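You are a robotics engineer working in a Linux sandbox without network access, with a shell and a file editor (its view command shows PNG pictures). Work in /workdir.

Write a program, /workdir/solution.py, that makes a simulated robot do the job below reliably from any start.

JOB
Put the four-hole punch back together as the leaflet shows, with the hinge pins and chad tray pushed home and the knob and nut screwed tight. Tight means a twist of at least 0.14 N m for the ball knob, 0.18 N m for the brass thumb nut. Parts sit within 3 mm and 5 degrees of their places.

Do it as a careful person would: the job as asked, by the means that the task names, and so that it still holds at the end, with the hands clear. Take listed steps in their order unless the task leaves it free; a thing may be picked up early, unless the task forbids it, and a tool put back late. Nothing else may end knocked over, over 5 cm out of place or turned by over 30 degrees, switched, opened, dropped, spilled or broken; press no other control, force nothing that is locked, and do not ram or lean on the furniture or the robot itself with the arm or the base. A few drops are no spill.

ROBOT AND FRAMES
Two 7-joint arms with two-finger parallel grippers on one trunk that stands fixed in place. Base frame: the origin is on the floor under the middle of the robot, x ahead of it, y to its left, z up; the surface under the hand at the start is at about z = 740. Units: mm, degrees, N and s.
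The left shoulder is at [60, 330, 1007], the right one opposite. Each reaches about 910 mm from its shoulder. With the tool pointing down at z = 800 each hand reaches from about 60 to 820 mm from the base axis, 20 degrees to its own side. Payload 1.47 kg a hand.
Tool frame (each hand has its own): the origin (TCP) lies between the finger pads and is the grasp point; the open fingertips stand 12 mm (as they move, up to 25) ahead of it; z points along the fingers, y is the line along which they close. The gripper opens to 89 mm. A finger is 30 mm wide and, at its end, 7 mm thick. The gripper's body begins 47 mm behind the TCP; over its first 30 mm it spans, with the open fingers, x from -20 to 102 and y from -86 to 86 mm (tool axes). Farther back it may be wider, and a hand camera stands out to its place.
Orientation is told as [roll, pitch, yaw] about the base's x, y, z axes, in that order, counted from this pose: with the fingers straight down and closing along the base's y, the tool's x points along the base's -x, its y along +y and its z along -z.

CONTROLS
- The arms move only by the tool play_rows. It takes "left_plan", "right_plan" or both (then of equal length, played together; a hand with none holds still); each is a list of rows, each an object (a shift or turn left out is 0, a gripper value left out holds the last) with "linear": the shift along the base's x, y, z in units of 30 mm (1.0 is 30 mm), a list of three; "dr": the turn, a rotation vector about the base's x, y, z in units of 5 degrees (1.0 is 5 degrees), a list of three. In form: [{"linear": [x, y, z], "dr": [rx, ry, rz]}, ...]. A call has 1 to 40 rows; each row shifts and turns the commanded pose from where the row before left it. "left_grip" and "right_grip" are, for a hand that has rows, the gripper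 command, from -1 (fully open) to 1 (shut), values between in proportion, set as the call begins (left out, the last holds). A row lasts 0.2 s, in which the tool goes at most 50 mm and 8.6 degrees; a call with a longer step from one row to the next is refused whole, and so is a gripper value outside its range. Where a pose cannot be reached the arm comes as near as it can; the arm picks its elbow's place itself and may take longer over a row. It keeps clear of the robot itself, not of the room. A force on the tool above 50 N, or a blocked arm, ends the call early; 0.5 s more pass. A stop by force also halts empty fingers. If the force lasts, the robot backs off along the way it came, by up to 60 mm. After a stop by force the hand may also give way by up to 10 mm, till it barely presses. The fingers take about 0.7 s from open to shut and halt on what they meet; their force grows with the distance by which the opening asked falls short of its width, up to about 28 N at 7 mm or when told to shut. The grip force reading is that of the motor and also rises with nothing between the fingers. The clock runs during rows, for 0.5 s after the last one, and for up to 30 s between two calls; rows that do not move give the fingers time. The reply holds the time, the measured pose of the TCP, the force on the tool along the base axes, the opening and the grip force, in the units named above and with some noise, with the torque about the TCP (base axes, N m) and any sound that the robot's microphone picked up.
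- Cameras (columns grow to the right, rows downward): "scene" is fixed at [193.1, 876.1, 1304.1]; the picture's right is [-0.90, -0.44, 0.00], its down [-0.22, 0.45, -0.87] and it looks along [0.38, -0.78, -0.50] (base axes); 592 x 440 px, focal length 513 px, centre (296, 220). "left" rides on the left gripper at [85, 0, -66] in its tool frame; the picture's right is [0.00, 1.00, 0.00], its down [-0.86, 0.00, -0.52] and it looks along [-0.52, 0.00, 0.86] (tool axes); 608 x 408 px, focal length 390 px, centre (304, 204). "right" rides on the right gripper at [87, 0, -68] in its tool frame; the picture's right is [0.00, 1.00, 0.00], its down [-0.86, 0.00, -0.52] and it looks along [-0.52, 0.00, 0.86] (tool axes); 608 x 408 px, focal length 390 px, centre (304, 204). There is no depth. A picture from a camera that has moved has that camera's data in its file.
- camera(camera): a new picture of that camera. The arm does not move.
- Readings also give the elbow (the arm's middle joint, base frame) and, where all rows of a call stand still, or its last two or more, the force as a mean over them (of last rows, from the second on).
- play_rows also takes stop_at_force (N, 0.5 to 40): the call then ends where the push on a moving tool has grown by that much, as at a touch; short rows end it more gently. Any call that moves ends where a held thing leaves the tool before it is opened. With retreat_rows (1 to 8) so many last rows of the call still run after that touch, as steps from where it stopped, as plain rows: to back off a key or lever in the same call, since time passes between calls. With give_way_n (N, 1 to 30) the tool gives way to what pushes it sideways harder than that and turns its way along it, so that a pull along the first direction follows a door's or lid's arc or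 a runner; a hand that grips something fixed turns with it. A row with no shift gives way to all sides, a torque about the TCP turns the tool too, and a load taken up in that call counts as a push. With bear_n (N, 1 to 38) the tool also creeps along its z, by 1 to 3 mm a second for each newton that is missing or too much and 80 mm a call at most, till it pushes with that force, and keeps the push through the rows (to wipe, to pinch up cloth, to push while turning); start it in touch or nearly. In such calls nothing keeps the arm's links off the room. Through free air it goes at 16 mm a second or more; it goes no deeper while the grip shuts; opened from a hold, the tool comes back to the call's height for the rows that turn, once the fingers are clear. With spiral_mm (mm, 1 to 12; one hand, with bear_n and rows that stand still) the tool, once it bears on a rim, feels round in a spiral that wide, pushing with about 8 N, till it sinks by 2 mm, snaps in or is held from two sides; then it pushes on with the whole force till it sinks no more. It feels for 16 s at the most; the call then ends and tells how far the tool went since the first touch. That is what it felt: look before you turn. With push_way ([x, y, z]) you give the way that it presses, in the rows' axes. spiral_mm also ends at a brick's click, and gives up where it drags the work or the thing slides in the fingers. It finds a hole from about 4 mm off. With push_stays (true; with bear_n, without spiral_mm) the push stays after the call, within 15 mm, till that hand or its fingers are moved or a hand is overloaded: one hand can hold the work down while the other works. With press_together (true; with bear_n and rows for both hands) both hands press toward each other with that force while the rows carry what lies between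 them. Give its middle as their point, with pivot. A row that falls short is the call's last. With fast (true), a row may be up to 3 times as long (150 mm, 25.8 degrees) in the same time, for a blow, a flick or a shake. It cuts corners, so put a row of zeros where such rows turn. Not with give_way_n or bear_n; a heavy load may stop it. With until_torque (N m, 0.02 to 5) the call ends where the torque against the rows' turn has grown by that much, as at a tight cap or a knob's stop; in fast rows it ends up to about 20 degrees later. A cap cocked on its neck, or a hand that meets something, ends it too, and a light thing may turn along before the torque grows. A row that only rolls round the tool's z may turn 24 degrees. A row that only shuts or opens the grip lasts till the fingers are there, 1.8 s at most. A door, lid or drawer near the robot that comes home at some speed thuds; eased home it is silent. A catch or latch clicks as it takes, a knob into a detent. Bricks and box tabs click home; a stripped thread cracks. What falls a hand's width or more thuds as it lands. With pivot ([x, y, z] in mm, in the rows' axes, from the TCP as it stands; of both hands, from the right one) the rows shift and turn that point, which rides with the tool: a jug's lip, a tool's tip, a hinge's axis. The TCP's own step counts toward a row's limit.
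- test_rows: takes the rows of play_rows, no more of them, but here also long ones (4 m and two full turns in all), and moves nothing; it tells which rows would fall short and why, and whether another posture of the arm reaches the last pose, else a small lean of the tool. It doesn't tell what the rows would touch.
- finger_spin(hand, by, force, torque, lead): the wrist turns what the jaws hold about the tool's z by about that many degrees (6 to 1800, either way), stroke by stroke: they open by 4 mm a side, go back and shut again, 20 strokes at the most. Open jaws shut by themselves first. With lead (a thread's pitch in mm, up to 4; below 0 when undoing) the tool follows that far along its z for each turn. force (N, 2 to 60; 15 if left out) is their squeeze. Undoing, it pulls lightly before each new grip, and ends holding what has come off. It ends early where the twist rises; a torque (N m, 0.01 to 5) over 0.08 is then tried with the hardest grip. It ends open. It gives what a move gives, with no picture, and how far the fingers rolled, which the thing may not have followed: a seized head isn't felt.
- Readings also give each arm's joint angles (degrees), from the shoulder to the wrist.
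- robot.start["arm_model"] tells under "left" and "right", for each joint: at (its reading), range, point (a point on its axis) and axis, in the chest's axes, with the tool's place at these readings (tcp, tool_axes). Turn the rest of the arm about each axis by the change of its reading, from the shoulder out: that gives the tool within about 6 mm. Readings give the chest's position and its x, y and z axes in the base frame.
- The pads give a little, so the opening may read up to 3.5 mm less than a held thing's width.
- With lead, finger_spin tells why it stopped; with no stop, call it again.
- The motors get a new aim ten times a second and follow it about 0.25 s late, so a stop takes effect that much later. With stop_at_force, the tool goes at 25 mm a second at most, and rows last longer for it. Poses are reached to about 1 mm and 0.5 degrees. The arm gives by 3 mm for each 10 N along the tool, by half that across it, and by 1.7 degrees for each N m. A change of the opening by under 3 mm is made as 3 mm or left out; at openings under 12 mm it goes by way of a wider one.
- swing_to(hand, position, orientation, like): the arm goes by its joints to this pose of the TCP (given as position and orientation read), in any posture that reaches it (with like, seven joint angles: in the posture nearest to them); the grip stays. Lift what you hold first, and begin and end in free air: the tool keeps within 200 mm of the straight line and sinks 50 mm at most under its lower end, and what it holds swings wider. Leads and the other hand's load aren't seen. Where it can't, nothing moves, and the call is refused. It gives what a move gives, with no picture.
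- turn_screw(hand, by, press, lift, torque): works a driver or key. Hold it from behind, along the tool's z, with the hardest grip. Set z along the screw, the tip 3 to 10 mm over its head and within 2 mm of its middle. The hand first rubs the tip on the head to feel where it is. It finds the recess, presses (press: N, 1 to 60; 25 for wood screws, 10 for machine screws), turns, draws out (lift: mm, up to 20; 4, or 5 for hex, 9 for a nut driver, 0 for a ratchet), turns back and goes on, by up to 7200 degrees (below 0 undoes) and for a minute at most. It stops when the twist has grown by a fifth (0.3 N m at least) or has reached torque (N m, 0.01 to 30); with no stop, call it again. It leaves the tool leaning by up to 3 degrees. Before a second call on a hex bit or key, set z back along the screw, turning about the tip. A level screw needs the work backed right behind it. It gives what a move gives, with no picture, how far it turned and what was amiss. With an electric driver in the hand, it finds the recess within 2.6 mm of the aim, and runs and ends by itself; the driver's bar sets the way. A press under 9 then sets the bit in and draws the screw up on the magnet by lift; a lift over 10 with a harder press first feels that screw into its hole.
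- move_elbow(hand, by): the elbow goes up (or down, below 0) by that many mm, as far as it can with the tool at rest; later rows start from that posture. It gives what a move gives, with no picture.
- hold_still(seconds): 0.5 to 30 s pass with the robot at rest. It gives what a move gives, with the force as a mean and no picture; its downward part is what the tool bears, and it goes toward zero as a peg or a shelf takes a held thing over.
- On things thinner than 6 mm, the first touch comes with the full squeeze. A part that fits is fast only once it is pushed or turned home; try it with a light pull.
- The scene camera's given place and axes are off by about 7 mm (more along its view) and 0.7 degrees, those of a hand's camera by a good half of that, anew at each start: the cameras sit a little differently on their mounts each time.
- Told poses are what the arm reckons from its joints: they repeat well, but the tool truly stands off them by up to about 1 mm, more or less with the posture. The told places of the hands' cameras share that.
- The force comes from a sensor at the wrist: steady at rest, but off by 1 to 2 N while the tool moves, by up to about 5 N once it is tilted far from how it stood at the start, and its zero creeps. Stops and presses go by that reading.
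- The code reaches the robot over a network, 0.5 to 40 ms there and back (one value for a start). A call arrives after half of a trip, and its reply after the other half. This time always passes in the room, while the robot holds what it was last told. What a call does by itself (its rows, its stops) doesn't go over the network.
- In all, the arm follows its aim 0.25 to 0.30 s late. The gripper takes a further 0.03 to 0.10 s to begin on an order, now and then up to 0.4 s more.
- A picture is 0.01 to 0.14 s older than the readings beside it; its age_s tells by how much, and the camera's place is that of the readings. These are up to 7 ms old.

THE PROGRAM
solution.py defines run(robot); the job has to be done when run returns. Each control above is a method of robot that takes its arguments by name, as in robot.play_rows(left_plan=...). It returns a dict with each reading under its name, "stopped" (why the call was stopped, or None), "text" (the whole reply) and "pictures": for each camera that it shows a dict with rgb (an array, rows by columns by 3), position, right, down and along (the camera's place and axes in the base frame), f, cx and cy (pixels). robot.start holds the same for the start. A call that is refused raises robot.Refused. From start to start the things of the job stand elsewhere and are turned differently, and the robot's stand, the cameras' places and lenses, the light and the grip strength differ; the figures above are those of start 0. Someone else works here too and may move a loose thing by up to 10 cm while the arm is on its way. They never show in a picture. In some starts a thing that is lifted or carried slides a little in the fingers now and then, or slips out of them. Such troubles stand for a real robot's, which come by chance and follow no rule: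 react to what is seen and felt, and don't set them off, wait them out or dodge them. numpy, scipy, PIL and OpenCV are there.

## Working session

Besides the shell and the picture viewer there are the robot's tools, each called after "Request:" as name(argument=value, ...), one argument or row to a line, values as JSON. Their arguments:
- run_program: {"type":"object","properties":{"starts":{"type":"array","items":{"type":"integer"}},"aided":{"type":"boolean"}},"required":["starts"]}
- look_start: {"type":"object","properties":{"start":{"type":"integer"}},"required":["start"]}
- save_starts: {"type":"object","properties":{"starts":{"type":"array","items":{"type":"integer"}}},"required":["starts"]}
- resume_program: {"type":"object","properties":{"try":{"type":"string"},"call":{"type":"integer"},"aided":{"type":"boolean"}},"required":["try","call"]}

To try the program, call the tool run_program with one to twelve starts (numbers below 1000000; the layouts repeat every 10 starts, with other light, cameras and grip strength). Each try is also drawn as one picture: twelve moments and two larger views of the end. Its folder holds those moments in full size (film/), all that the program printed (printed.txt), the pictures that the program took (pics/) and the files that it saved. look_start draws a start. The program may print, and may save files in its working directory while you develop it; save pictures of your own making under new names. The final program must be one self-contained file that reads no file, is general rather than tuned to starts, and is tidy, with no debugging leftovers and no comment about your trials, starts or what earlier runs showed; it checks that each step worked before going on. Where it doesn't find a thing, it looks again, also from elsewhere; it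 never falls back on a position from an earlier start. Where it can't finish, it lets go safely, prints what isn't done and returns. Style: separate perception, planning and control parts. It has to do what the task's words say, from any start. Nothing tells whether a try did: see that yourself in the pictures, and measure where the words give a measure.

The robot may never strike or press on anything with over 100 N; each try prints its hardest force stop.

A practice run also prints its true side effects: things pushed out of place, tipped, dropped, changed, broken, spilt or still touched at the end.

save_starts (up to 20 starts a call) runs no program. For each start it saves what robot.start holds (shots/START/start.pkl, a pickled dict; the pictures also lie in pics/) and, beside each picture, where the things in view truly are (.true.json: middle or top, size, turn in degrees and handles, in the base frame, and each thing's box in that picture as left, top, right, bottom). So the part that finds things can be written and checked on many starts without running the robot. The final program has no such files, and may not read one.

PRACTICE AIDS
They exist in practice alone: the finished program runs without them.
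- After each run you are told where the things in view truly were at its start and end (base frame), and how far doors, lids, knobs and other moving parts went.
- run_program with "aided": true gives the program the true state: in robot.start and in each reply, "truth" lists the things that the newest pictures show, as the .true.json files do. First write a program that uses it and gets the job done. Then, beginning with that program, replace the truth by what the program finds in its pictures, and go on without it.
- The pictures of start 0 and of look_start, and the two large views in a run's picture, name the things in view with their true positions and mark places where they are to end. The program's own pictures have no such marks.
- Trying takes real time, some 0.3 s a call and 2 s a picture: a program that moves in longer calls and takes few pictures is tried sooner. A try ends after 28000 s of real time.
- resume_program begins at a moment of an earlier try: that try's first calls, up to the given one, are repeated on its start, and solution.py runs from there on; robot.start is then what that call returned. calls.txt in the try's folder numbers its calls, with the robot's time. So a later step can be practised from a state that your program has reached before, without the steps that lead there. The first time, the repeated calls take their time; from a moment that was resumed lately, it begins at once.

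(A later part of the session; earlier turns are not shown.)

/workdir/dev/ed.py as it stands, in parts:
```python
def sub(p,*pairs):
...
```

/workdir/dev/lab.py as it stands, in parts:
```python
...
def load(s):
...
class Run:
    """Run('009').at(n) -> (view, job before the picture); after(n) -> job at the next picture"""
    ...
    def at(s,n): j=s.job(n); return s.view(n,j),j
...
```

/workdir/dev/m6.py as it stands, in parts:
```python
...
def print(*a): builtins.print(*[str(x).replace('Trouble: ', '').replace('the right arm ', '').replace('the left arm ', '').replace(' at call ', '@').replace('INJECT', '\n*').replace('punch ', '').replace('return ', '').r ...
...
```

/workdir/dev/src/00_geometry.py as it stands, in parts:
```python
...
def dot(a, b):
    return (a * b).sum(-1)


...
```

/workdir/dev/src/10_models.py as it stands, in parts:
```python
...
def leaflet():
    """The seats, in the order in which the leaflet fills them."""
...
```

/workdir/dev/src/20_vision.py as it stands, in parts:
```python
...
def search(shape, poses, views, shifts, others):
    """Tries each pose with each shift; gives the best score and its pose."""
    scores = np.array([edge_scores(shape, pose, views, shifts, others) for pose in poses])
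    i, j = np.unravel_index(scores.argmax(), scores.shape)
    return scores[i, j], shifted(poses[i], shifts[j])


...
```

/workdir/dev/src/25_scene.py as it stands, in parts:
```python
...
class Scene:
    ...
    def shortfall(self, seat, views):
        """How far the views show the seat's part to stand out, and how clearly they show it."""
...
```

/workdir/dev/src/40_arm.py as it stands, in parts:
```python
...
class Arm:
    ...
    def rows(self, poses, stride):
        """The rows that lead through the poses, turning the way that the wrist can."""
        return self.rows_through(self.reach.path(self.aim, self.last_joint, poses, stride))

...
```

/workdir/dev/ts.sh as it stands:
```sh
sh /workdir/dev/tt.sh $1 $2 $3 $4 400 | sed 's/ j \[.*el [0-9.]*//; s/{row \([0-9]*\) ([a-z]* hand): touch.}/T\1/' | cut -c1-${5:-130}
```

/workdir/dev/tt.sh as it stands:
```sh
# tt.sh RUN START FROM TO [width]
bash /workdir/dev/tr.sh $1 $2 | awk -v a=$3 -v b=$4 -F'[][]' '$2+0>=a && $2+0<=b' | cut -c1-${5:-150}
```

View /workdir/pics/m.png

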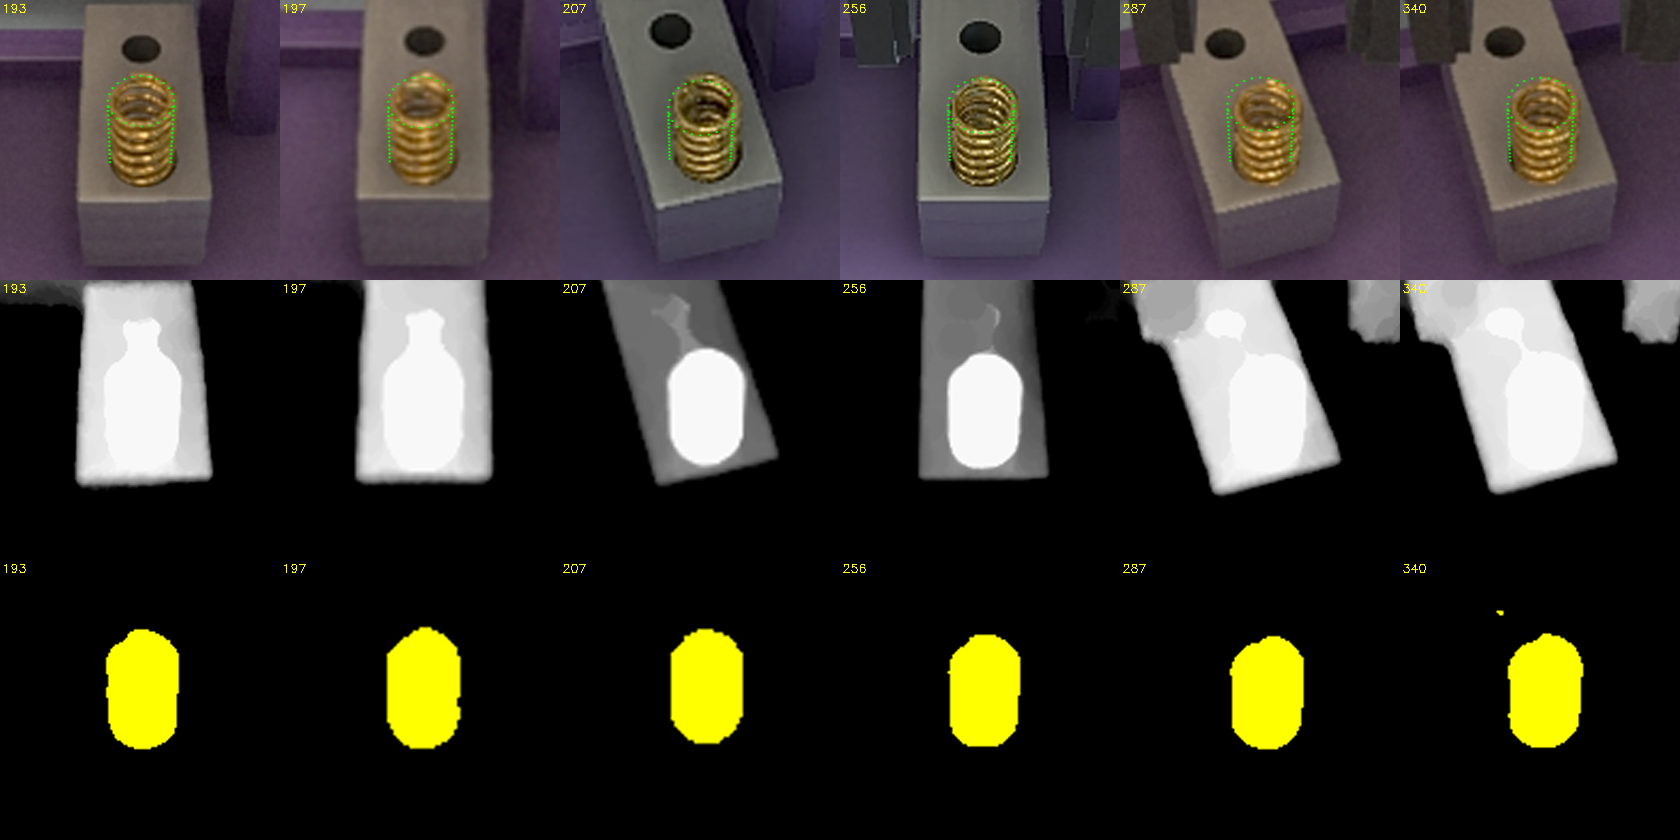

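```bash
cd /workdir/dev; cat > /tmp/a.py <<'E'
import pickle,glob,numpy as np
out=[]
for f in sorted(glob.glob('/workdir/runs/*/states.pkl'))[-60:]:
    S=pickle.load(open(f,'rb'))
    if not S: continue
    st=list(S.values())[0]
    out.append((f.split('/')[3][9:],[round(float(np.dot(a['cam']['table_tones'],[0,.75,-.5])),2) for a in st['arms']]))
print(dict(out))
E
python /tmp/a.py; cat src/35_plan.py
```

```text
{'92': [-0.14, -0.16], '93': [-0.12, -0.21], '94': [-0.08, -0.08], '102': [-0.16, -0.14], '105': [-0.13, -0.16], '108': [-0.15, -0.19], '109': [-0.17, -0.16], '110': [-0.18, -0.14], '112': [-0.14, -0.15], '114': [-0.11, -0.14], '115': [-0.12, -0.16], '116': [-0.16, -0.16], '117': [-0.14, -0.12], '118': [-0.14, -0.18], '119': [-0.07, -0.13], '121': [-0.12, -0.01], '122': [-0.15, -0.18], '123': [-0.14, -0.15], '120': [-0.19, -0.12], '125': [-0.05, -0.14], '126': [-0.14, -0.11], '127': [-0.12, -0.13], '128': [-0.13, -0.16], '129': [-0.1, -0.11], '130': [-0.18, -0.16], '133': [-0.12, -0.19], '136': [-0.09, -0.09], '139': [-0.16, -0.17], '131': [-0.08, -0.15], '132': [-0.19, -0.16], '134': [-0.17, -0.16], '135': [-0.22, -0.19], '137': [-0.18, -0.18], '138': [-0.13, -0.22], '141': [-0.13, -0.1], '143': [-0.14, -0.19], '147': [-0.07, -0.07], '150': [-0.14, -0.14], '152': [-0.18, -0.17], '154': [-0.13, -0.19], '156': [-0.12, -0.12], '158': [-0.09, -0.09], '159': [-0.09, -0.1], '163': [-0.25, -0.13], '167': [-0.16, -0.24], '168': [-0.18, -0.13], '171': [-0.22, -0.15], '180': [-0.12, -0.16], '182': [-0.16, -0.18], '184': [-0.14, -0.16], '187': [-0.11, -0.09], '188': [-0.11, -0.14], '190': [-0.09, 0.03], '192': [-0.18, -0.18], '195': [-0.14, -0.15], '196': [-0.15, -0.1], '199': [-0.05, -0.08]}
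# ======================================================================================
# Planning: grasps, viewpoints and routes
# ======================================================================================

Grasp = namedtuple("Grasp", "cost held width pinch")
Transfer = namedtuple("Transfer", "cost arm grasp pick opening slide put rest")
Wrench = namedtuple("Wrench", "arm tool stroke")

# back: the shift to where the part comes from; sight: the way in which the camera had best
# look; coaxial: the hand has to be on the part's axis; cants: how far the fingers may lean
# sideways against the part's faces, which is harmless as long as the part is loose;
# drop: how far over the table it may be let go, if a finger gets there first;
# slide: how far the fingers go level, under what hangs over the part.
Goal = namedtuple("Goal", "pose back sight coaxial cants drop slide",
                  defaults=(None, False, (0,), 0, 0))

AWKWARD = 20.0  # no stance of higher cost is used
EASY, HOPELESS = 12.0, 100.0  # costs of transfers
SLIDE = 55.0
RELEASE_PLAY = 7.0
HOVER = 8.0
LIFT = 55.0  # clears every loose part, also one that has been moved unseen
DROOP = 25.0  # how far the end of a long load sinks if it slips round in the fingers
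LANE = (-170, -330), (-110, 330)  # the strip in front of the bed along which parts are carried
DOORSTEP = 52.0  # from the bed to where the tray can be set down clear of the knob
TRAY_LEFT_OUT = 36.0  # the knob is in the hand's way from there on, unless it only pushes
RUN_UP = TRAY_LEFT_OUT + 12  # how far from home a push begins


@lru_cache(maxsize=None)
def grasps(kind):
    """The ways to hold a part, the plainest first.

    `held` is the part's pose in the tool's frame, and `pinch` where the pads touch it.
    """
    result = []
    for rank, (grip, width, depth) in enumerate(kind.grips):
        for flip, lean, aside, share in itertools.product(
                (0,) if kind.round else (0, 180), range(-180, 180, 10),
                (0, -6, 6, -11, 11, -13.5, 13.5), (1, 0.55)):
            pinch = frame(aside, 0, fingertip(width) - share * depth)
            held = pinch @ inverse(grip @ tool_pose((0, 0, 0), flip, lean))
            cost = rank + min(abs(lean), 60) / 20 + (aside / 9) ** 2 + 3 * (1 - share)
            result.append(Grasp(cost, held, width, pinch))
    return sorted(result, key=first)


class Site:
    """The stances, or tool poses, in which the hands could hold a thing at a goal.

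    `bounds` holds the least cost for each arm and grasp. Nearness to other things is slow
    to reckon, so it is counted in only for those that are asked for.
    """

    def __init__(self, planner, thing, goal, rest=None):
        self.planner, self.thing, self.goal, self.rest = planner, thing, goal, rest
        self.grasps, self.chosen = grasps(thing.kind), {}
        plainness, held, widths, pinch = map(np.array, zip(*self.grasps))
        square = goal.pose @ thing.kind.twins @ inverse(held)[:, None]
        slope = np.linalg.norm((goal.pose @ inverse(rest.pose))[:2, 2]) if rest else 0
        usable = ((np.abs(square[..., 2, 1]) < 0.03 + slope)
                  & (angle_between(square[..., :3, 2], -UP) < (71 if goal.drop else 65)))
        if goal.coaxial:
            usable[(held[:, 2, 2] > -0.999) | (np.abs(held[:, 0, 3]) > 0.1)] = False
        index = np.nonzero(usable)[0]
        tools = np.vstack([square[usable] @ (pinch @ frame(roll=cant) @ inverse(pinch))[index]
                           for cant in goal.cants])
        cant, index = np.repeat(np.abs(goal.cants), len(index)), np.tile(index, len(goal.cants))
        cost = plainness[index] / 2 + cant / 2 + (angle_between(tools[:, :3, 2], -UP) / 30) ** 2
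        if goal.sight is not None:
            cost += (wrap(bearing(-tools[:, :3, 0]) - bearing(goal.sight)) / 70) ** 2
        for width in set(widths):
            drop = (widths[index] == width) * beyond(1 + cant / 7, planner.headroom(tools, width))
            cost += np.where(drop > goal.drop, np.inf, drop / 2)
        self.tools, self.index, self.costs = tools, index, []
        self.slides = -goal.slide * tools[:, :3, 2] * [1, 1, 0.2]
        self.bounds = np.full((len(planner.arms), len(self.grasps)), np.inf)
        for arm, bounds in zip(planner.arms, self.bounds):
            strain = np.maximum(arm.reach.strain(tools),
                                arm.reach.strain(shifted(tools, self.slides + goal.back)))
            self.costs.append(cost + strain + arm.reluctance(tools)
                              + beyond(arm.reach.posture(tools).twist, 0) / 200 + 0.15 * arm.parked)
            np.minimum.at(bounds, index, np.where(self.costs[-1] < AWKWARD, self.costs[-1], np.inf))

    def nearness(self, hand, i, width, play, limit):
        """The cost of the nearness to other things on the way to a stance, up to the limit."""
        arm, back, slide, gap = self.planner.arms[hand], self.goal.back, self.slides[i], 9.0
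        way = [(0, play), (0, 0)] + [(share * slide, play) for share in (0.5, 1) if slide.any()]
        for shift, slack in way + [(slide + up, play) for up in (back / 2, back, back + 30 * UP)]:
            if crowding(gap) < limit:
                gap = self.planner.clearance(arm, shifted(self.tools[i], shift), width + slack,
                                             gap, self.thing)
        if slide.any() and crowding(gap) < limit and not self.planner.slides(self.thing, slide):
            return np.inf
        return crowding(gap)

    def choose(self, hand, number):
        """Finds the best clear stance, and the opening for it, for that arm and grasp."""
        grasp, costs, least, best = self.grasps[number], self.costs[hand], AWKWARD, None
        plays = ((8, 0.5), (16, 0)) if self.rest else ((RELEASE_PLAY, 0),)
        opened = fingers(round(grasp.width + 6))
        if gap_between(self.thing.shape, grasp.held, opened, np.eye(4), 2) > 1.2:
            for i in sorted(np.flatnonzero(self.index == number), key=costs.item):
                for play, extra in plays:
                    cost = costs[i] + self.nearness(hand, i, grasp.width, play, least - costs[i])
                    if cost >= least:
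                        break
                    if cost + extra < least:
                        least = cost + extra
                        best = self.tools[i], grasp.width + play, self.slides[i]
        self.chosen[hand, number] = best
        self.bounds[hand, number] = least if best else np.inf

    def least_cost(self):
        """The cost of the best clear stance."""
        leg = self.leg_to(self)
        return leg.cost / 2 if leg else np.inf

    def leg_to(self, other):
        """The best transfer, with one hand and one grasp, to the other site, or None."""
        while True:
            totals = self.bounds + other.bounds
            key = hand, number = np.unravel_index(totals.argmin(), totals.shape)
            unchecked = [site for site in (self, other) if key not in site.chosen]
            if totals[key] == np.inf:
                return None
            if not unchecked:
                return Transfer(totals[key], self.planner.arms[hand], self.grasps[number],
                                *self.chosen[key], other.chosen[key][0], other.rest)
            unchecked[0].choose(hand, number)


def first_leg(takes, puts):
    """The first leg of the cheapest way from the first site to the last, or None.

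    What is set down at puts[i] can be taken anew at takes[i + 1]. Legs count as clear
    until they lie on the cheapest way and are looked into.
    """
    def bound(take, put):
        return 1 + (take.bounds + put.bounds).min()

    costs, legs = np.array([[bound(take, put) for put in puts] for take in takes]), {}
    while True:
        graph = np.pad(costs, ((0, 1), (1, 0)), constant_values=np.inf)
        totals, onward = dijkstra(graph.T, indices=len(puts), return_predecessors=True)
        if totals[0] > HOPELESS:
            return None
        here = 0
        while (here, onward[here] - 1) in legs:
            here = onward[here]
        if here == len(puts):
            return legs[0, onward[0] - 1]._replace(cost=totals[0])
        there = onward[here] - 1
        legs[here, there] = takes[here].leg_to(puts[there])
        costs[here] = [bound(takes[here], put) for put in puts]
        costs[:, there] = [bound(take, puts[there]) for take in takes]


def crowding(gap):
    """The cost of passing other things so closely."""
    return (9 - gap) ** 2 / 16 if gap > 1.2 else np.inf


class Planner:
    """Chooses poses that are in reach, and clear of the scene and of the other, parked hand."""

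    def __init__(self, scene, arms):
        self.scene, self.arms = scene, arms

    def admits(self, arm, tool):
        """Whether the hand can let go of its load at that pose."""
        opening = arm.opening + RELEASE_PLAY
        return (arm.reach.passable(tool) and tool[2, 2] < -0.4 and self.headroom(tool, opening) > -1
                and self.clearance(arm, tool, opening, 1, arm.load) > -1)

    def clearance(self, arm, tool, opening, limit, skip=None):
        """How far the hand and its load stay from everything else, up to the limit."""
        own = [(fingers(round(opening)), tool), (HAND, tool)]
        if arm.load and arm.load is not skip:
            own.append((arm.load.shape, tool @ arm.held))
        limit = min(limit, *(self.scene.wall_gap(*body) for body in own))
        obstacles = [(thing.shape, thing.pose) for thing in self.scene.things if thing is not skip]
        obstacles += [(HAND, other.berth) for other in self.arms if other is not arm]
        for body, obstacle in itertools.product(own, obstacles):
            limit = gap_between(*body, *obstacle, limit)
            if limit <= 0:
                break
        return limit

    def clear_above(self, arm, tool, margin):
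        return all(self.clearance(arm, shifted(tool, z * UP), arm.opening, margin) >= margin
                   for z in (0, 25, 50, 75))

    def headroom(self, tool, opening, arm=None):
        """The height over the table of the fingers, of the hand less a margin, and of any load."""
        bodies = [(fingers(round(opening)), tool), (HAND, shifted(tool, -8 * UP))]
        if arm and arm.load:
            bodies.append((arm.load.shape, tool @ arm.held))
        return np.min([(pose[..., 2, :3] @ shape.corners.T).min(-1) + pose[..., 2, 3]
                       for shape, pose in bodies], axis=0) - self.scene.table

    def goal_of(self, seat):
        bed = self.scene.bed.pose
        way = bed[:3, :3] @ seat.way
        out = TRAY_LEFT_OUT * (seat.kind is TRAY)
        return Goal(shifted(self.scene.pose_of(seat), -out * way), (out - seat.depth - HOVER) * way,
                    bed[:3, 0] if way[2] < -0.5 else way, seat.thread > 0)

    def doorstep(self, seat):
        """The goal on the table from which the tray is led into its slot."""
        return Goal(self.scene.pose_of(seat) @ frame(-seat.depth - DOORSTEP, 0, -SLOT_FLOOR),
                    LIFT * UP)

    def under_knob(self, point):
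        """Whether the knob, once it is fitted, keeps the hands from that point of the table."""
        x, y, _ = carry(inverse(self.scene.bed.pose), point)
        return np.hypot(x - HINGE_X - KNOB_X, y) < 56

    def free_spots(self, thing, count=6):
        """Points on the table with room round them, well apart; those for both hands first."""
        others = [other for other in self.scene.things if other is not thing]
        spots, chosen = [], []
        for point in grid(330, 20) + [400, 0, self.scene.table]:
            if self.scene.in_the_open(point[None], 70) and not self.under_knob(point):
                column, room = [point + 8 * UP, point + 70 * UP], thing.shape.radius + 35
                for other in others:
                    room = other.shape.gap(carry(inverse(other.pose), column), room)
                spots.append((np.hypot(point[0] - 420, point[1]) / 5 - room, point))
        for _, point in sorted(spots, key=first):
            if all(np.linalg.norm(point - other) > 70 for other in chosen):
                chosen.append(point)
        return chosen[:count]

    def halts(self, thing):
        """Poses on the table, each with its rest, where the thing could be taken anew."""
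        steady = thing.kind.rests[1:] if thing.kind is PIN else thing.kind.rests
        for point, rest in itertools.product(self.free_spots(thing), steady):
            for yaw in range(0, 1 if rest.round else 360, 45):
                there = Thing(thing.kind, frame(*point, yaw=yaw) @ rest.pose)
                if all(there.gap_to(other, 10) >= 10
                       for other in self.scene.things if other is not thing):
                    yield there.pose, rest

    def site_of(self, thing, shift=0, slide=0):
        """The site at which a loose thing is taken, where it lies or after a shift."""
        cants = (0,) if thing.kind.large else (0, 7, -7)
        goal = Goal(shifted(thing.pose, shift), LIFT * UP, cants=cants, slide=slide)
        return Site(self, thing, goal, thing.rest)

    def transfer(self, thing, goal, halts=(), slide=0):
        """The first leg of the best way for the thing to the goal, with the whole way's cost."""
        takes, puts, drop = [self.site_of(thing, 0, slide)], [], 0 if thing.kind.large else 10
        for pose, rest in halts:
            puts.append(Site(self, thing, Goal(pose, LIFT * UP, drop=drop), rest))
            takes.append(Site(self, thing, Goal(pose, LIFT * UP), rest))
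        return first_leg(takes, puts + [Site(self, thing, goal)])

    def put_aside(self, arm):
        """A pose on the table for the load, in which it rests the way that it did before."""
        options = []
        for point, yaw in itertools.product(self.free_spots(arm.load), range(0, 360, 30)):
            pose = frame(*point, yaw=yaw) @ arm.resting
            tool = pose @ inverse(arm.grasp.held)
            cost = arm.reach.strain(shifted(tool, LIFT * UP)) + arm.reluctance(tool)
            cost -= self.clearance(arm, tool, arm.opening + RELEASE_PLAY, 12)
            options.append((cost + arm.reach.posture(tool).twist / 200, pose))
        return min(options, key=first)[1]

    def wrench(self, axis, opening, thing):
        """The arm, and its pose at the start of the longest stroke round an upright axis."""
        tools = [tool_pose(axis, -yaw) for yaw in range(0, 360, 5)]
        options = []
        for arm in self.arms:
            free = [15 < arm.reach.posture(tool).twist < 320 and arm.reach.strain(tool) < np.inf
                    and self.clearance(arm, tool, opening, 3, thing) >= 3 for tool in tools]
            for i, tool in enumerate(tools):
                stroke = 5 * (len(list(itertools.takewhile(bool, (free * 2)[i:i + 36]))) - 1)
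                cost = 1 + 0.4 * arm.parked + arm.reluctance(tool @ frame(yaw=stroke / 2))
                merit = stroke / cost - abs(arm.reach.posture(tool).twist - 170) / 100
                options.append((merit, Wrench(arm, tool, stroke)))
        best = max(options, key=first)[1]
        return best if best.stroke >= 15 else None

    def prod(self, point, way, tilts, skip):
        """The arm and the tool pose that push a point level, with the corner of shut fingers."""
        options = []
        for arm, tilt, sense in itertools.product(self.arms, tilts, (1, -1)):
            tool = tool_pose((0, 0, 0), bearing(sense * way), -sense * tilt)
            tool[:3, 3] = point - carry(tool, (-16 * sense, 0, fingertip(0)))
            ends = np.array([tool, shifted(tool, -RUN_UP * way)])
            gap = min(self.clearance(arm, end, 0, 9, skip) for end in ends)
            cost = arm.reach.strain(ends).max() + crowding(gap) + arm.reluctance(tool)
            if self.headroom(tool, 0) > 1 and cost < np.inf:
                options.append((cost + np.linalg.norm(turn_between(arm.aim, tool)) / 90, arm, tool))
        return min(options, key=first)[1:] if options else (None, None)

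    def slides(self, thing, shift):
        """Whether the thing can be shifted so, and then lifted, without running into others."""
        def gap(step):
            there = Thing(thing.kind, shifted(thing.pose, step + 1.5 * UP))
            return min([0] + [there.gap_to(other, 0) for other in self.scene.near(thing)])

        steps = [share * shift for share in (0.2, 0.4, 0.7)] + [shift + z * UP for z in (0, 30, 60)]
        return min(map(gap, steps)) > gap(0) - 1.5

    def escapes(self, thing):
        """The free shifts that would make a thing easier to take, the best first."""
        now, options = self.site_of(thing).least_cost(), []
        for shift in np.vstack([circle(25, sides=12), circle(50, sides=16)]):
            if self.slides(thing, shift):
                cost = self.site_of(thing, shift).least_cost()
                if cost < now - 0.5:
                    options.append((cost + shift @ self.scene.bed.pose[:3, 0] / 12, shift))
        return [shift for _, shift in sorted(options, key=first)]

    def drag(self, thing):
        """The arm, the pose of its shut fingers on top of the thing, and the shift; or None."""
        corners = carry(thing.pose, thing.shape.corners)
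        top, options = corners[corners[:, 2] > corners[:, 2].max() - 1.5].mean(0), []
        for arm, yaw, (tilt, aside) in itertools.product(self.arms, range(0, 360, 15), (
                (0, 0), (0, 11), (0, -11), (15, -16), (-15, 16), (35, -16), (-35, 16))):
            tool = tool_pose(top, yaw, tilt) @ frame(-aside, 0, -fingertip(0))
            cost = arm.reach.strain(tool) + arm.reluctance(tool) + (abs(tilt) + abs(aside)) / 10
            if cost < np.inf and self.headroom(tool, 0) > 2:
                options.append((cost + crowding(self.clearance(arm, tool, 0, 9, thing)), arm, tool))
        for shift, (cost, arm, tool) in itertools.product(self.escapes(thing),
                                                          sorted(options, key=first)):
            way = [shifted(tool, step) for step in (LIFT * UP, 30 * UP, shift / 2, shift,
                                                    shift + 30 * UP)]
            if cost < AWKWARD and all(arm.reach.passable(pose)
                                      and self.clearance(arm, pose, 0, 2, thing) >= 2
                                      for pose in way):
                return arm, tool, shift
        return None

    def removal(self, thing):
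        """The transfer of a small loose part to a free spot, or None."""
        take = self.site_of(thing)
        puts = (Site(self, thing, Goal(pose, LIFT * UP), rest) for pose, rest in self.halts(thing))
        return next(filter(None, map(take.leg_to, puts)), None)

    def eviction(self, thing):
        """A small loose part close by the thing, and its transfer to a free spot; or None."""
        for other in sorted(self.scene.near(thing), key=lambda other: thing.gap_to(other, 20)):
            if other.rest and other.kind in SMALL_KINDS and thing.gap_to(other, 20) < 20:
                leg = self.removal(other)
                if leg:
                    return other, leg
        return None

    def overlook(self, arm, tool, point):
        """A pose near the given one, turned alike, whose camera looks steeply down at the point."""
        for share, rise in itertools.product((1, 0.6, 0), (0, 20, 40, 65)):
            eye = shifted(tool, rise * UP) @ arm.camera.mount
            ray = eye[:3, :3] @ [0, -0.3, 1]
            spot = eye[:3, 3] + ray * (point[2] - eye[2, 3]) / ray[2]
            pose = shifted(tool, rise * UP + share * (point - spot))
            if arm.reach.strain(pose) < np.inf and self.clear_above(arm, pose, 8):
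                return pose
        return tool

    def vantage(self, arm, point, span, yaw, pitch, unlike):
        """The tool pose, or None, from which the camera best sees the point from so far away.

        It is turned about as wished, and away from the places of the views in `unlike`.
        """
        options = []
        for turn, tilt in itertools.product(range(-180, 180, 15), range(-30, 31, 5)):
            tool = tool_pose((0, 0, 0), turn, tilt)
            tool[:3, 3] = point - carry(tool @ arm.camera.mount, (0, 0, span))
            cost, eye = arm.reach.strain(tool), (tool @ arm.camera.mount)[:3, 3]
            if cost < np.inf:
                cost += arm.reluctance(tool) + abs(tilt - pitch) / 10 + abs(wrap(turn - yaw)) / 30
                cost += sum(beyond(80, np.linalg.norm(eye - view.eye)) / 8 for view in unlike)
                options.append((cost + 3 * self.scene.screens(point, eye), tool))
        return next((tool for _, tool in sorted(options, key=first)
                     if self.clearance(arm, tool, 89, 25) >= 25), None)

    def route(self, arm, goal):
        """Poses that lead the hand up, across and down to the goal, or None.

        A load goes by the front of the bed, where it is easy to get at if it falls.
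        """
        ends, bed = (arm.aim, goal), self.scene.bed.pose
        inward = (arm.reach.shoulder + [330, 0, 0] - (arm.aim + goal)[:3, 3] / 2) * [1, 0, 0]
        detours = [(0, []), (40, [inward / 2] * 2), (80, [inward] * 2)]
        if arm.load and np.linalg.norm((goal - arm.aim)[:2, 3]) > 60:
            places = carry(inverse(bed), [end[:3, 3] for end in ends])[:, :2]
            detours.insert(0, (-150, (np.clip(places, *LANE) - places) @ bed[:3, :2].T))
        lowest = [end[2, 3] + LIFT - 3 - self.headroom(end, arm.opening, arm) for end in ends]
        above = [shifted(end, beyond(max(lowest), end[2, 3]) * UP) for end in ends]
        least, best = np.inf, None
        for margin, (cost, shifts) in itertools.product((14, 5, 1), detours):
            cost += 50 * (14 - margin)
            if cost < least:
                corners = [above[0], *map(shifted, above, shifts), above[1]]
                rises, legs = zip(*self.raised_legs(arm, corners, margin))
                if cost + max(rises) < least:
                    least, best = cost + max(rises), [*itertools.chain(*legs), goal]
        return best

    def raised_legs(self, arm, corners, margin):
        """For each leg between the corners, the rise that keeps the margin, and its new ends."""
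        def clear(pose):
            return arm.reach.passable(pose) and all(
                self.clearance(arm, shifted(pose, -dip * UP), arm.opening, margin) >= margin
                for dip in ((0, DROOP) if arm.load and arm.load.kind.large else (0,)))

        def options(steps):
            heights = steps[[0, -1], 2, 3]
            for rise in (0, 12, 30, 55, 85, 120, 160, 200, 250):
                lifts = np.linspace(*beyond(heights.min() + rise, heights), len(steps))
                raised = shifted(steps, np.outer(lifts, UP))
                if all(map(clear, raised)):
                    yield rise, raised[[0, -1]]

        done = 0
        for count in range(2, len(corners) + 1):
            steps = [corners[0], *arm.reach.path(corners[0], arm.last_joint, corners[1:count], 15)]
            yield next(options(np.array(steps[done:])), (np.inf, None))
            done = len(steps) - 1
```

```bash
cd /workdir/dev; P=/workdir/runs/048_start199/pics; ls $P | grep png | awk -F_ '$1>1290 && $1<1360' | sort -n | tr '\n' ' '; sh ts.sh 048 199 1300 1330 150
```

```text
1292_right.png 1298_right.png 1338_right.png 1345_left.png 1349_left.png 1357_left.png [1300] 2377.4 l 1 {g: 0.28} [500.6,-75.8,797.0] [-0.1,-0.4,-4.0] F [-1.0,-0.9,0.5] w 32.0 0.1 
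[1301] 2379.0 l 5 [500.7,-76.2,837.3] [-0.1,-0.4,-4.0] F [-1.1,-1.2,0.4] w 32.0 0.0 
[1302] shortfall paper stop [1. 0.66]
[1302] ===== thumb nut
[1303] 2380.2 r 1 {g: 0.09} [330.1,-479.8,1049.3] [-0.6,0.5,-60.1] F [1.0,1.0,0.1] w 40.0 0.1 
[1305] 2385.2 l 18 [329.6,478.6,1049.4] [-0.2,0.0,60.1] F [-1.1,-1.3,0.5] w 32.0 0.1 
[1307] 2388.7 r 14 [544.8,-89.8,893.2] [-0.7,0.5,-19.4] F [0.8,1.0,0.0] w 40.0 0.1 
[1308] pick thumb nut [ 416.24 -450.8 745.91] right 4.0 [ 0. 0. -30.] [ 0. 0. -19.35] [ 0. 0. 28.35]
[1309] 2389.4 r 1 {g: 0.09} [544.7,-89.8,893.3] [-0.7,0.5,-19.4] F [1.0,0.9,0.1] w 40.0 0.1 
[1311] 2393.8 r 16 [459.0,-474.8,821.3] [-0.3,0.2,-30.1] F [0.9,1.2,0.0] w 40.0 0.0 
[1312] confirms thumb nut [0.57 0.59 0. 0. 0. 0. ] 0.63 True
[1314] 2395.6 r 6 [416.5,-450.0,796.1] [-0.3,0.2,-30.0] F [1.0,1.0,-0.1] w 40.0 0.2 
[1315] 2397.3 r 6 {5} [416.4,-449.9,766.0] [-0.4,0.3,-30.1] F [1.0,1.2,0.1] w 40.0 0.1 
[1316] 2398.5 r 1 {g: 1.0} [416.4,-449.9,766.1] [-0.4,0.2,-30.1] F [1.0,1.4,0.4] w 25.2 27.9 
[1317] 2399.6 r 3 [416.7,-450.6,791.3] [-0.3,0.2,-30.1] F [0.9,0.8,-0.7] w 25.2 27.5 
[1319] 2403.3 r 39 [397.2,-370.8,902.2] [-0.3,0.1,-27.9] F [1.0,0.7,-0.1] w 0.0 23.3 {row 14 (right hand): the held thing left the tool; the commanded
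[1319] TROUBLE
[1319] ===== recover 1319
[1321] 2405.6 r 8 [391.5,-365.9,979.6] [0.0,19.9,-30.0] F [0.9,1.1,0.0] w 0.0 22.6 
[1322] 2406.9 r 1 {g: -1.0} [391.0,-366.1,979.3] [0.0,19.9,-30.0] F [1.0,1.1,0.1] w 88.9 0.0 
[1325] 2409.2 r 8 [334.6,-308.5,962.2] [0.2,0.0,-45.2] F [0.8,1.0,0.0] w 88.9 0.0 
[1328] 2412.4 r 12 [432.3,-310.5,968.4] [0.0,5.1,-119.9] F [0.8,1.1,0.0] w 88.9 0.1 
[1329] update 1s bed(523,-239)0/0.66 stan(713,-246)0/0.73 rack(587,82)0/0.85 tray(303,-471)0/0.61
[1329] look_for thumb nut True [(0.14,[521.0,-394.0,772.0],1,0),(0.06,[518.0,-393.0,772.0],0,0)]
[1329] ===== thumb nut
[1329] drag 261s [ 520.75 -393.85 771.91] None
[1329] TROUBLE
[1329] ===== recover 1329
```

```bash
cd /workdir/dev; cat ed.py; diff -rq src /tmp/src_bak13; cat > /tmp/e.py <<'E'
from ed import sub
sub('20','''        yellow = np.clip(((r + g) / 2 - b) / (r + g + b + 30) * 300, 0, 25) * 3
''','''        b *= np.exp(self.camera.table_tones @ [0, 0.75, -0.5] + TABLE_BLUENESS)
        yellow = np.clip(((r + g) / 2 - b) / (r + g + b + 30) * 300, 0, 25) * 3
''','''USUAL_TABLE = 740.0
''','''USUAL_TABLE = 740.0
TABLE_BLUENESS = 0.16  # against the grey of steel, as a logarithm
''')
E
cat > /tmp/sp.py <<'E'
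from lab import *
import re
for name in sys.argv[1:]:
    R=Run(name); out=[]
    for line in open(R.dir+'/trace.txt'):
        m=re.match(r'\[(\d+)\] shortfall (return spring \d)',line)
        if m:
            n=int(m[1]); v,j=R.at(n); seat=[s for s in leaflet() if s.name==m[2]][0]
            o,s=j.scene.shortfall(seat,[v]); out.append(f'{n}{v.arm.name[0]}:{o:.1f}/{s:.2f}')
    print(name,*out)
E
L="048_start190 048_start199 048_start192 043_start163 043_start167 046_start187"
PYTHONPATH=$PYTHONPATH:. python /tmp/sp.py $L; PYTHONPATH=. python /tmp/e.py;  PYTHONPATH=$PYTHONPATH:. python /tmp/sp.py $L
```

```text
def sub(p,*pairs):
    p=[f for f in __import__('glob').glob('/workdir/dev/src/'+p+'*')+['/workdir/dev/'+p]][0]; s=open(p).read()
    for a,b in zip(pairs[::2],pairs[1::2]):
        if isinstance(a,tuple):
            i=s.index(a[0]); j=s.index(a[1],i) if a[1] else len(s); s=s[:i]+b+s[j:]
        else:
            assert a in s,(p,a); s=s.replace(a,b)
    open(p,'w').write(s)
048_start190 193l:2.0/0.24 197l:3.5/0.22 200l:2.5/0.21 201r:-1.0/0.00 207r:4.0/0.53 210r:4.5/0.53 256r:2.0/0.54 287l:2.0/0.15 291l:1.0/0.16 294l:-0.5/0.24 295r:-1.0/0.00 301r:2.0/0.46 340l:3.0/0.13 344l:1.0/0.17 347l:0.0/0.25 348l:0.0/0.25 351l:1.5/0.16 354l:-0.5/0.25
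048_start199 559r:1.5/0.45 586l:1.0/0.51 616l:-1.0/0.49 823r:2.5/0.46
048_start192 215l:1.5/0.55 239l:1.0/0.56 263l:2.5/0.59 287l:2.0/0.55
043_start163 199l:2.5/0.55 223l:2.0/0.55 247l:0.5/0.52 271l:1.5/0.58
043_start167 214l:0.0/0.58 238l:1.5/0.62 264l:0.5/0.63 288l:1.5/0.64
046_start187 216l:1.5/0.50 240l:2.0/0.53 266l:1.0/0.50 290l:2.5/0.52
048_start190 193l:1.5/0.47 197l:2.5/0.50 200l:2.0/0.52 201r:-1.0/0.00 207r:4.0/0.57 210r:4.0/0.59 256r:2.0/0.57 287l:1.0/0.49 291l:-0.5/0.51 294l:-0.5/0.55 295r:-1.0/0.00 301r:2.0/0.49 340l:1.5/0.51 344l:1.0/0.49 347l:-0.5/0.55 348l:-0.5/0.55 351l:1.0/0.50 354l:-0.5/0.55
048_start199 559r:1.0/0.53 586l:1.0/0.57 616l:-1.0/0.54 823r:2.5/0.54
048_start192 215l:1.5/0.54 239l:1.0/0.55 263l:2.5/0.59 287l:2.0/0.54
043_start163 199l:2.0/0.56 223l:2.0/0.57 247l:0.5/0.54 271l:1.5/0.59
043_start167 214l:0.0/0.55 238l:1.5/0.58 264l:0.5/0.59 288l:1.5/0.59
046_start187 216l:1.5/0.54 240l:2.0/0.58 266l:0.5/0.56 290l:2.0/0.56
```

```bash
cd /workdir/dev; cat tries.py; for r in $(ls /workdir/runs | tail -60); do [ -f /workdir/runs/$r/trace.txt ] && python tries.py $r; done 2>&1 | cut -c1-220 | tail -32; cat src/40_arm.py
```

```text
import glob,re,sys
for f in sorted(glob.glob(f'/workdir/runs/{sys.argv[1]}*/trace.txt')):
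    out=''; ins=False
    for l in open(f):
        m=re.match(r'\[\d+\] ===== (.*)',l)
        if m: out+=' '+(m[1].split()[-2][:2] if m[1][-1].isdigit() else m[1].split()[-1][:4])
        if ' insert [' in l: ins=True
        elif '_grip' in l or '=====' in l: ins=False
        elif ins and 'stop_at_force' in l and '14.0}' not in l: out+='.'
    print(f.split('/')[-2][9:],out)
134  he re he. he re he. he re he. he re he re he.... sp re sp. sp re sp. sp re sp. sp re sp. pi re pi. pi re pi. pi re pi. pi re pi. end
135  he re he re he. he re he. he re he. he re he. sp re sp. sp re sp. sp re sp. sp re sp re sp re sp. re sp re sp re sp. pi re pi. pi re pi. pi re pi. pi re pi. end
137  he re he. he re he. he re he. he re he. sp re sp. sp re sp. sp re sp. sp re sp re sp re sp re sp re sp re sp re sp pi re pi. pi re pi. pi re sp re sp. pi. end
138  he re he. he re he. he re he.... he re he. sp re sp. sp re sp. sp re sp. sp re sp. pi re pi. pi re pi. pi re pi. pi re pi re pi re pi re pi re pi re pi re pi end
141  he.... he. he. he... sp. sp. sp. sp. pi. pi. pi. pi. plat. pin. pin.. knob. knob stop... nut... nut tray... tray pin pin end
143  he.... he. he. he.. sp. sp. sp. sp. pi. pi. pi. pi. plat.. pin. pin. knob... knob stop... nut. nut tray... tray pin pin end
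147  he... he. he... he... sp... sp. sp. sp. pi. pi. pi. pi. plat.. pin.. pin... knob. knob stop.... nut. nut tray... tray pin pin end
150  he. he. he. he. sp. sp. sp. sp. pi. pi. pi. pi. plat. pin. pin. knob.. knob stop. nut. nut tray... tray pin pin end
152  he re he. he.. he. he. sp. sp... sp. sp. pi. pi. pi. pi. plat. pin. pin. knob... knob stop. nut. nut tray... tray pin pin end
154  he. he.... he. he. sp. sp. sp. sp. pi. pi. pi. pi. plat. pin. pin. knob... knob stop. nut... nut tray... tray pin pin end
156  he... he.. he... he... sp. sp. sp. sp. pi. pi. pi. pi. plat re plat. pin. pin. knob... knob stop re stop.. nut... nut tray... tray pin pin end
158  he. he. he. he. sp. sp. sp. sp. pi. pi. pi. pi.. plat. pin. pin.. knob. knob stop... nut re nut. nut tray... tray pin pin end
159  he... he. he re he re he.... he.... sp. sp. sp. sp. pi. pi. pi. pi. plat. pin.. pin. knob.. knob stop. nut. nut tray... tray pin pin end
163  he.... he. he... he. sp. sp. sp. sp. pi. pi. pi. pi. plat. pin.. pin. knob. knob stop. nut... nut tray........... re tray... tray pin pin end
167  he.. he. he. he.... sp. sp. sp. sp. pi. pi. pi. pi. plat. pin.... pin........ re pin. knob. knob stop. nut. nut tray... tray pin pin end
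168  he. he. he.. he. sp. sp. sp. sp. pi. pi. pi re pi. pi. plat............ re plat. pin. pin... knob. re knob
170  he... he. he. he. sp. sp. sp. sp. pi. pi. pi. pi. plat. pin. pin. knob. knob stop. nut. nut tray re tray re tray
171  he. he. he. he. sp. sp. sp. sp. pi. pi. pi. pi. plat. pin....... pin. knob re knob
172  he. he. he. he. sp. sp. sp. sp. pi. pi. pi. pi. plat.. pin. pin. knob re knob. knob stop.. nut re nut re nut. nut
174  he. he. he re he. he. sp. sp. sp. sp. pi. pi. pi. pi re pi. plat. pin. pin. knob... knob stop. nut. nut tray... tray pin pin
177  he. he. he. he re he. sp. sp. sp. sp. pi. pi. pi. pi. plat. pin.. pin.... knob. knob stop. nut. nut tray
178  he. he. he. he. sp. sp. sp. sp. pi. pi. pi. pi............. re pi. plat. pin. pin. knob. knob stop.. nut re nut re nut
180  he. he. he. he. sp. sp. sp. sp. pi. pi. pi. pi... plat. pin. pin. knob. knob stop. nut. nut tray re tray re tray... tray pin pin end
182  he. he... he. he. sp. sp. sp. sp. pi. pi. pi. pi. plat. pin. pin. knob... knob stop. nut. nut tray... tray pin pin end
184  he. he.... he re he re he. he. sp. sp... sp re sp. sp re sp. pi. pi. pi. pi. plat. pin. pin. knob. knob stop. nut. nut tray re tray... tray pin pin end
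187  he. he... he. he.... sp. sp. sp. sp. pi. pi. pi. pi. plat. pin. pin. knob. knob stop re stop. nut. nut tray... tray pin pin end
188  he. he.. he. he re he. sp. sp re sp. sp. sp. pi. pi. pi. pi.. plat. pin. pin. knob. knob stop.... nut re nut re nut. nut tray re tray... tray pin pin end
190  he. he. he. he... sp. re sp... sp... re sp... re sp re re sp re re sp re re sp
192  he. he... he. he. sp... sp. sp. sp. pi... pi. pi. pi. plat. pin. pin. knob. knob stop. nut. nut tray... tray pin pin end
195  he. he. he. he. sp. sp... sp. sp. pi re pi. re pi. pi. pi. plat. pin. pin. knob. knob stop..... nut... nut tray re tray... tray pin pin end
196  he.... he. he. he. sp. sp. sp. sp. pi. pi. pi. pi. plat. pin. pin. knob. knob stop. nut. nut tray... tray pin pin end
199  he. he. he. he.................. re re he re he............ re he re he re he. sp. sp. sp. sp. pi re pi. pi re pi. pi. pi. plat. pin. pin re pin re pin re pin re pin. knob. knob stop.. nut re nut re nut re nut re nu
# ======================================================================================
# Control: the arms
# ======================================================================================

class Trouble(Exception):
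    """A step did not work as meant."""


class Lost(Exception):
    """The job cannot be finished."""


class Link:
    """The robot's controls, with its newest readings."""

    def __init__(self, robot):
        self.robot = robot
        self.readings = robot.start

    def call(self, control, **arguments):
        try:
            reply = getattr(self.robot, control)(**arguments)
        except self.robot.Refused as refusal:
            raise Trouble(f"{control} was refused: {refusal}") from refusal
        if "left_position" in reply:
            self.readings = reply
        return reply


class Arm:
    """One arm with its gripper and camera. `aim` is the pose that it is told to hold."""

    ELBOW_UP = [60, -28, -30, 122, -14, 82, -143]

    def __init__(self, link, name):
        self.link, self.name = link, name
        start = link.robot.start
        shoulder = np.add(start["arm_model"][name]["point"][0], start["chest position"])
        self.reach = Reach(shoulder)
        self.camera = Camera(start["pictures"][name], self.pose)
        self.aim, self.readings_of_aim = self.pose, 1
        self.load = self.resting = None  # the part in the fingers, and how it lay on its spot
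        self.grasp = self.held = None  # how it was taken, and its pose in the tool's frame now
        self.setbacks = []  # poses that the arm could not get to in the present step
        self.way_out = None  # where to back off to from close work
        self.berth = tool_pose((330, 480 * self.reach.side, 1050), 60 * self.reach.side)
        self.parked = False

    def reading(self, what):
        return self.link.readings[f"{self.name}_{what}"]

    @property
    def pose(self):
        return frame(*self.reading("position"), *self.reading("orientation")) @ TOOL_DOWN

    @property
    def force(self):
        return np.array(self.reading("force"), float)

    @property
    def opening(self):
        return float(self.reading("width"))

    @property
    def last_joint(self):
        return self.reading("joint angles")[6]

    @property
    def sag(self):
        """How far the elbow is below its highest place."""
        return float(self.reach.posture(self.pose).elbow - self.reading("elbow")[2])

    def reluctance(self, tool):
        """A cost for poses like those that the arm could not get to."""
        return 4 * sum((np.linalg.norm((tool - pose)[..., :3, 3], axis=-1) < 140)
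                       & (np.abs(tool - pose)[..., :3, :3].max((-2, -1)) < 0.27)
                       for pose in self.setbacks)

    def look(self):
        reply = self.link.call("camera", camera=self.name)
        return View(reply["pictures"][self.name], self.camera, self.opening)

    def rows(self, poses, stride):
        """The rows that lead through the poses, turning the way that the wrist can."""
        return self.rows_through(self.reach.path(self.aim, self.last_joint, poses, stride))

    def rows_through(self, steps):
        rows, last = [], self.aim
        for pose in steps:
            rows.append({"linear": ((pose[:3, 3] - last[:3, 3]) / 30).tolist(),
                         "dr": (turn_between(last, pose) / 5).tolist()})
            last = pose
        return rows

    def play(self, rows, **options):
        return self.link.call("play_rows", **{f"{self.name}_plan": rows}, **options)

    def grip(self, opening):
        return {f"{self.name}_grip": float(np.clip(1 - opening / 44.6, -1, 1))}

    def open_to(self, opening):
        self.play([{}], **self.grip(opening))

    def holds(self):
        return self.load is not None and self.opening > 4

    def check_load(self):
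        if self.load and not self.holds():
            raise Trouble(f"the {self.load.kind.name} has slipped from the fingers")

    def give_up(self, why, goal):
        self.aim, self.readings_of_aim = self.pose, 0
        if self.holds() or not self.load:
            self.setbacks.append(goal)
        raise Trouble(f"the {self.name} arm {why}")

    def could_follow(self, poses):
        """Whether the arm, from its present posture, would keep to a way through the poses."""
        steps = list(self.reach.path(self.aim, self.last_joint, poses, 40))
        rows = self.rows_through(steps[::-(1 + len(steps) // 41)][::-1]) or [{}]
        reply = self.link.call("test_rows", **{f"{self.name}_plan": rows})
        return f"{self.name} hand would fall short" not in reply

    def move(self, *poses, stride=40.0, rest=1):
        """Goes through free air by way of the poses, and rests for so many rows."""
        rows = self.rows(poses, stride) + [{}] * rest
        for start in range(0, len(rows), 40):
            stopped = self.play(rows[start:start + 40])["stopped"]
            if stopped:
                self.give_up(stopped, poses[-1])
        self.note_aim(poses[-1])
        self.check_load()

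    def raise_elbow(self):
        """Brings the elbow back up if an awkward pose has left it low."""
        if self.sag > 50:
            with contextlib.suppress(Trouble):
                self.link.call("move_elbow", hand=self.name, by=self.sag - 10)

    def untangle(self):
        """Rises as far as it can, and swings by its joints to its berth, elbow up."""
        inward = 60 * unit((self.berth - self.aim)[:3, 3] * [1, 1, 0])
        try:
            self.move(shifted(self.aim, 50 * UP),
                      shifted(self.aim, inward + (self.berth - self.aim)[2, 3] * UP), stride=15)
        except Trouble:
            self.check_load()
        self.link.call("swing_to", hand=self.name, position=self.berth[:3, 3].tolist(),
                       orientation=tool_angles(self.berth).tolist(), like=self.ELBOW_UP)
        self.aim, self.readings_of_aim, self.parked = self.pose, 0, True
        self.check_load()

    def lift(self):
        self.move(shifted(self.aim, 25 * UP), stride=12, rest=0)

    def note_aim(self, meant):
        """Updates the aim from where the unloaded tool has come to rest."""
        shift, turn = self.pose[:3, 3] - meant[:3, 3], turn_between(meant, self.pose)
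        if np.linalg.norm(shift) > 1.8 or np.linalg.norm(turn) > 1.0:
            self.readings_of_aim = 0
        self.readings_of_aim += 1
        share = max(1 / self.readings_of_aim, 0.25)
        self.aim = shifted(meant, share * shift)
        self.aim[:3, :3] = Rotation.from_rotvec(share * turn, True).as_matrix() @ meant[:3, :3]
        if np.linalg.norm(shift) > 8 or np.linalg.norm(turn) > 5:
            self.give_up("fell short of its aim", meant)

    def feel(self, goal, force, stride):
        """Goes toward the goal till something pushes back with that force; tells if it did."""
        rows, way = self.rows([goal], stride), unit(goal[:3, 3] - self.aim[:3, 3])
        for start in range(0, len(rows), 40):
            stopped = self.play(rows[start:start + 40], stop_at_force=force)["stopped"]
            if stopped and "as much as was asked" not in stopped:
                self.give_up(stopped, goal)
            if stopped:
                self.aim = shifted(goal, way * ((self.pose[:3, 3] - goal[:3, 3]) @ way))
                return True
        self.note_aim(goal)
        return False

    def reach_for(self, tool):
        """Brings the open fingers round a part, with care."""
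        if self.feel(tool, 5, 5):
            self.setbacks.append(tool)
            raise Trouble(f"the {self.name} hand met something")

    def roll(self, angle, opening, step=22.0, **options):
        """Sets the opening and rolls the hand; tells how far, and if the torque stopped it."""
        angle = np.clip(angle, -38 * step, 38 * step)
        count = int(abs(angle) / step) + 1
        row = {"dr": (self.aim[:3, 2] * angle / count / 5).tolist()}
        stopped = self.play([{}] + [row] * count, **self.grip(opening), **options)["stopped"]
        if stopped and "torque grew" not in stopped:
            self.give_up(stopped, self.aim)
        if stopped:
            angle = bearing((inverse(self.aim) @ self.pose)[:3, 0])
        self.aim = self.aim @ frame(yaw=angle)
        return angle, bool(stopped)
```

```bash
cd /workdir/dev; cat > /tmp/blk.py <<'E'
import glob,re,sys,numpy as np
for f in sorted(glob.glob('/workdir/runs/*/trace.txt'))[-75:]:
    label=None; rows=[]; ins=None
    def flush():
        if label and sys.argv[1] in label and len([r for r in rows if r[0]!='@'])>1: print(f.split('/')[-2],label[-6:],*rows)
    for l in open(f):
        m=re.match(r'\[\d+\] ===== (.*)',l)
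        if m: flush(); label=m[1]; rows=[]; ins=None
        m=re.match(r'\[(\d+)\] insert \[(.*?)\]',l)
        if m: ins=np.array(m[2].split(),float); rows.append('@'+m[1])
        elif '_grip' in l: ins=None
        elif ins is not None and 'stop_at_force' in l:
            p=np.array(eval(re.search(r'\} (\[.*?\])',l)[1])); d=p-ins; rows.append('(%.1f,%.1f,%.0f)'%tuple(d))
E
python /tmp/blk.py "punch pin" | cut -c1-260
```

```text
030_start85  pin 3 @830 (6.1,-0.4,43) (2.0,-0.3,18) (-2.2,0.2,12) @840 (-1.9,-0.5,21) (-1.3,1.2,20) (-0.1,-1.7,22) (0.2,-1.9,22) (0.6,-1.2,22) @854 (1.3,-0.2,25) (-1.9,0.2,24) (-0.5,-0.6,24) (-0.1,-0.2,25) (0.1,-0.0,25)
030_start85  pin 3 @928 (1.5,2.8,47) (0.9,3.0,48) (0.7,2.3,47) (0.5,3.1,47) (0.4,4.5,47) (-0.3,5.0,47) @944 (-2.7,0.3,12) (-2.8,-0.1,12) (-2.6,0.7,12) (-3.0,0.7,12) (-3.1,1.1,12) (-4.1,0.7,12) @960 (1.5,0.2,23) (-1.8,0.1,23) (-1.2,0.2,23) (-0.1,-0.1,23) (0.5,0
030_start87  pin 1 @621 (-1.5,-2.3,16) (-0.2,-3.3,1)
034_start114  pin 1 @288 (1.1,-1.0,17) (1.9,-0.3,17) (-0.4,-0.2,1)
035_start128  pin 1 @314 (1.9,-0.8,17) (2.7,-0.8,17) (-0.2,-0.9,0)
036_start130  pin 1 @886 (1.1,0.5,18) (1.1,-0.2,2)
040_start158  pin 4 @354 (1.2,0.1,15) (1.4,0.8,0)
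045_start178  pin 4 @356 (0.6,0.2,20) (1.7,0.7,20) (-0.2,-0.7,20) @366 (0.3,-0.1,20) (-0.4,0.7,20) (1.3,-1.3,20) @376 (0.8,2.0,20) (1.8,-0.5,20) (0.0,-1.4,20) (-0.4,-1.0,20) (-0.8,0.2,20) @390 (2.0,0.7,20) (-1.7,-1.3,19)
046_start180  pin 4 @358 (0.6,0.0,16) (1.4,0.4,16) (-0.8,-1.4,0)
046_start188  pin 4 @404 (0.9,0.1,16) (1.4,1.0,-0)
048_start192  pin 1 @308 (1.0,-0.9,17) (1.9,-0.5,17) (-0.4,-1.4,1)
```

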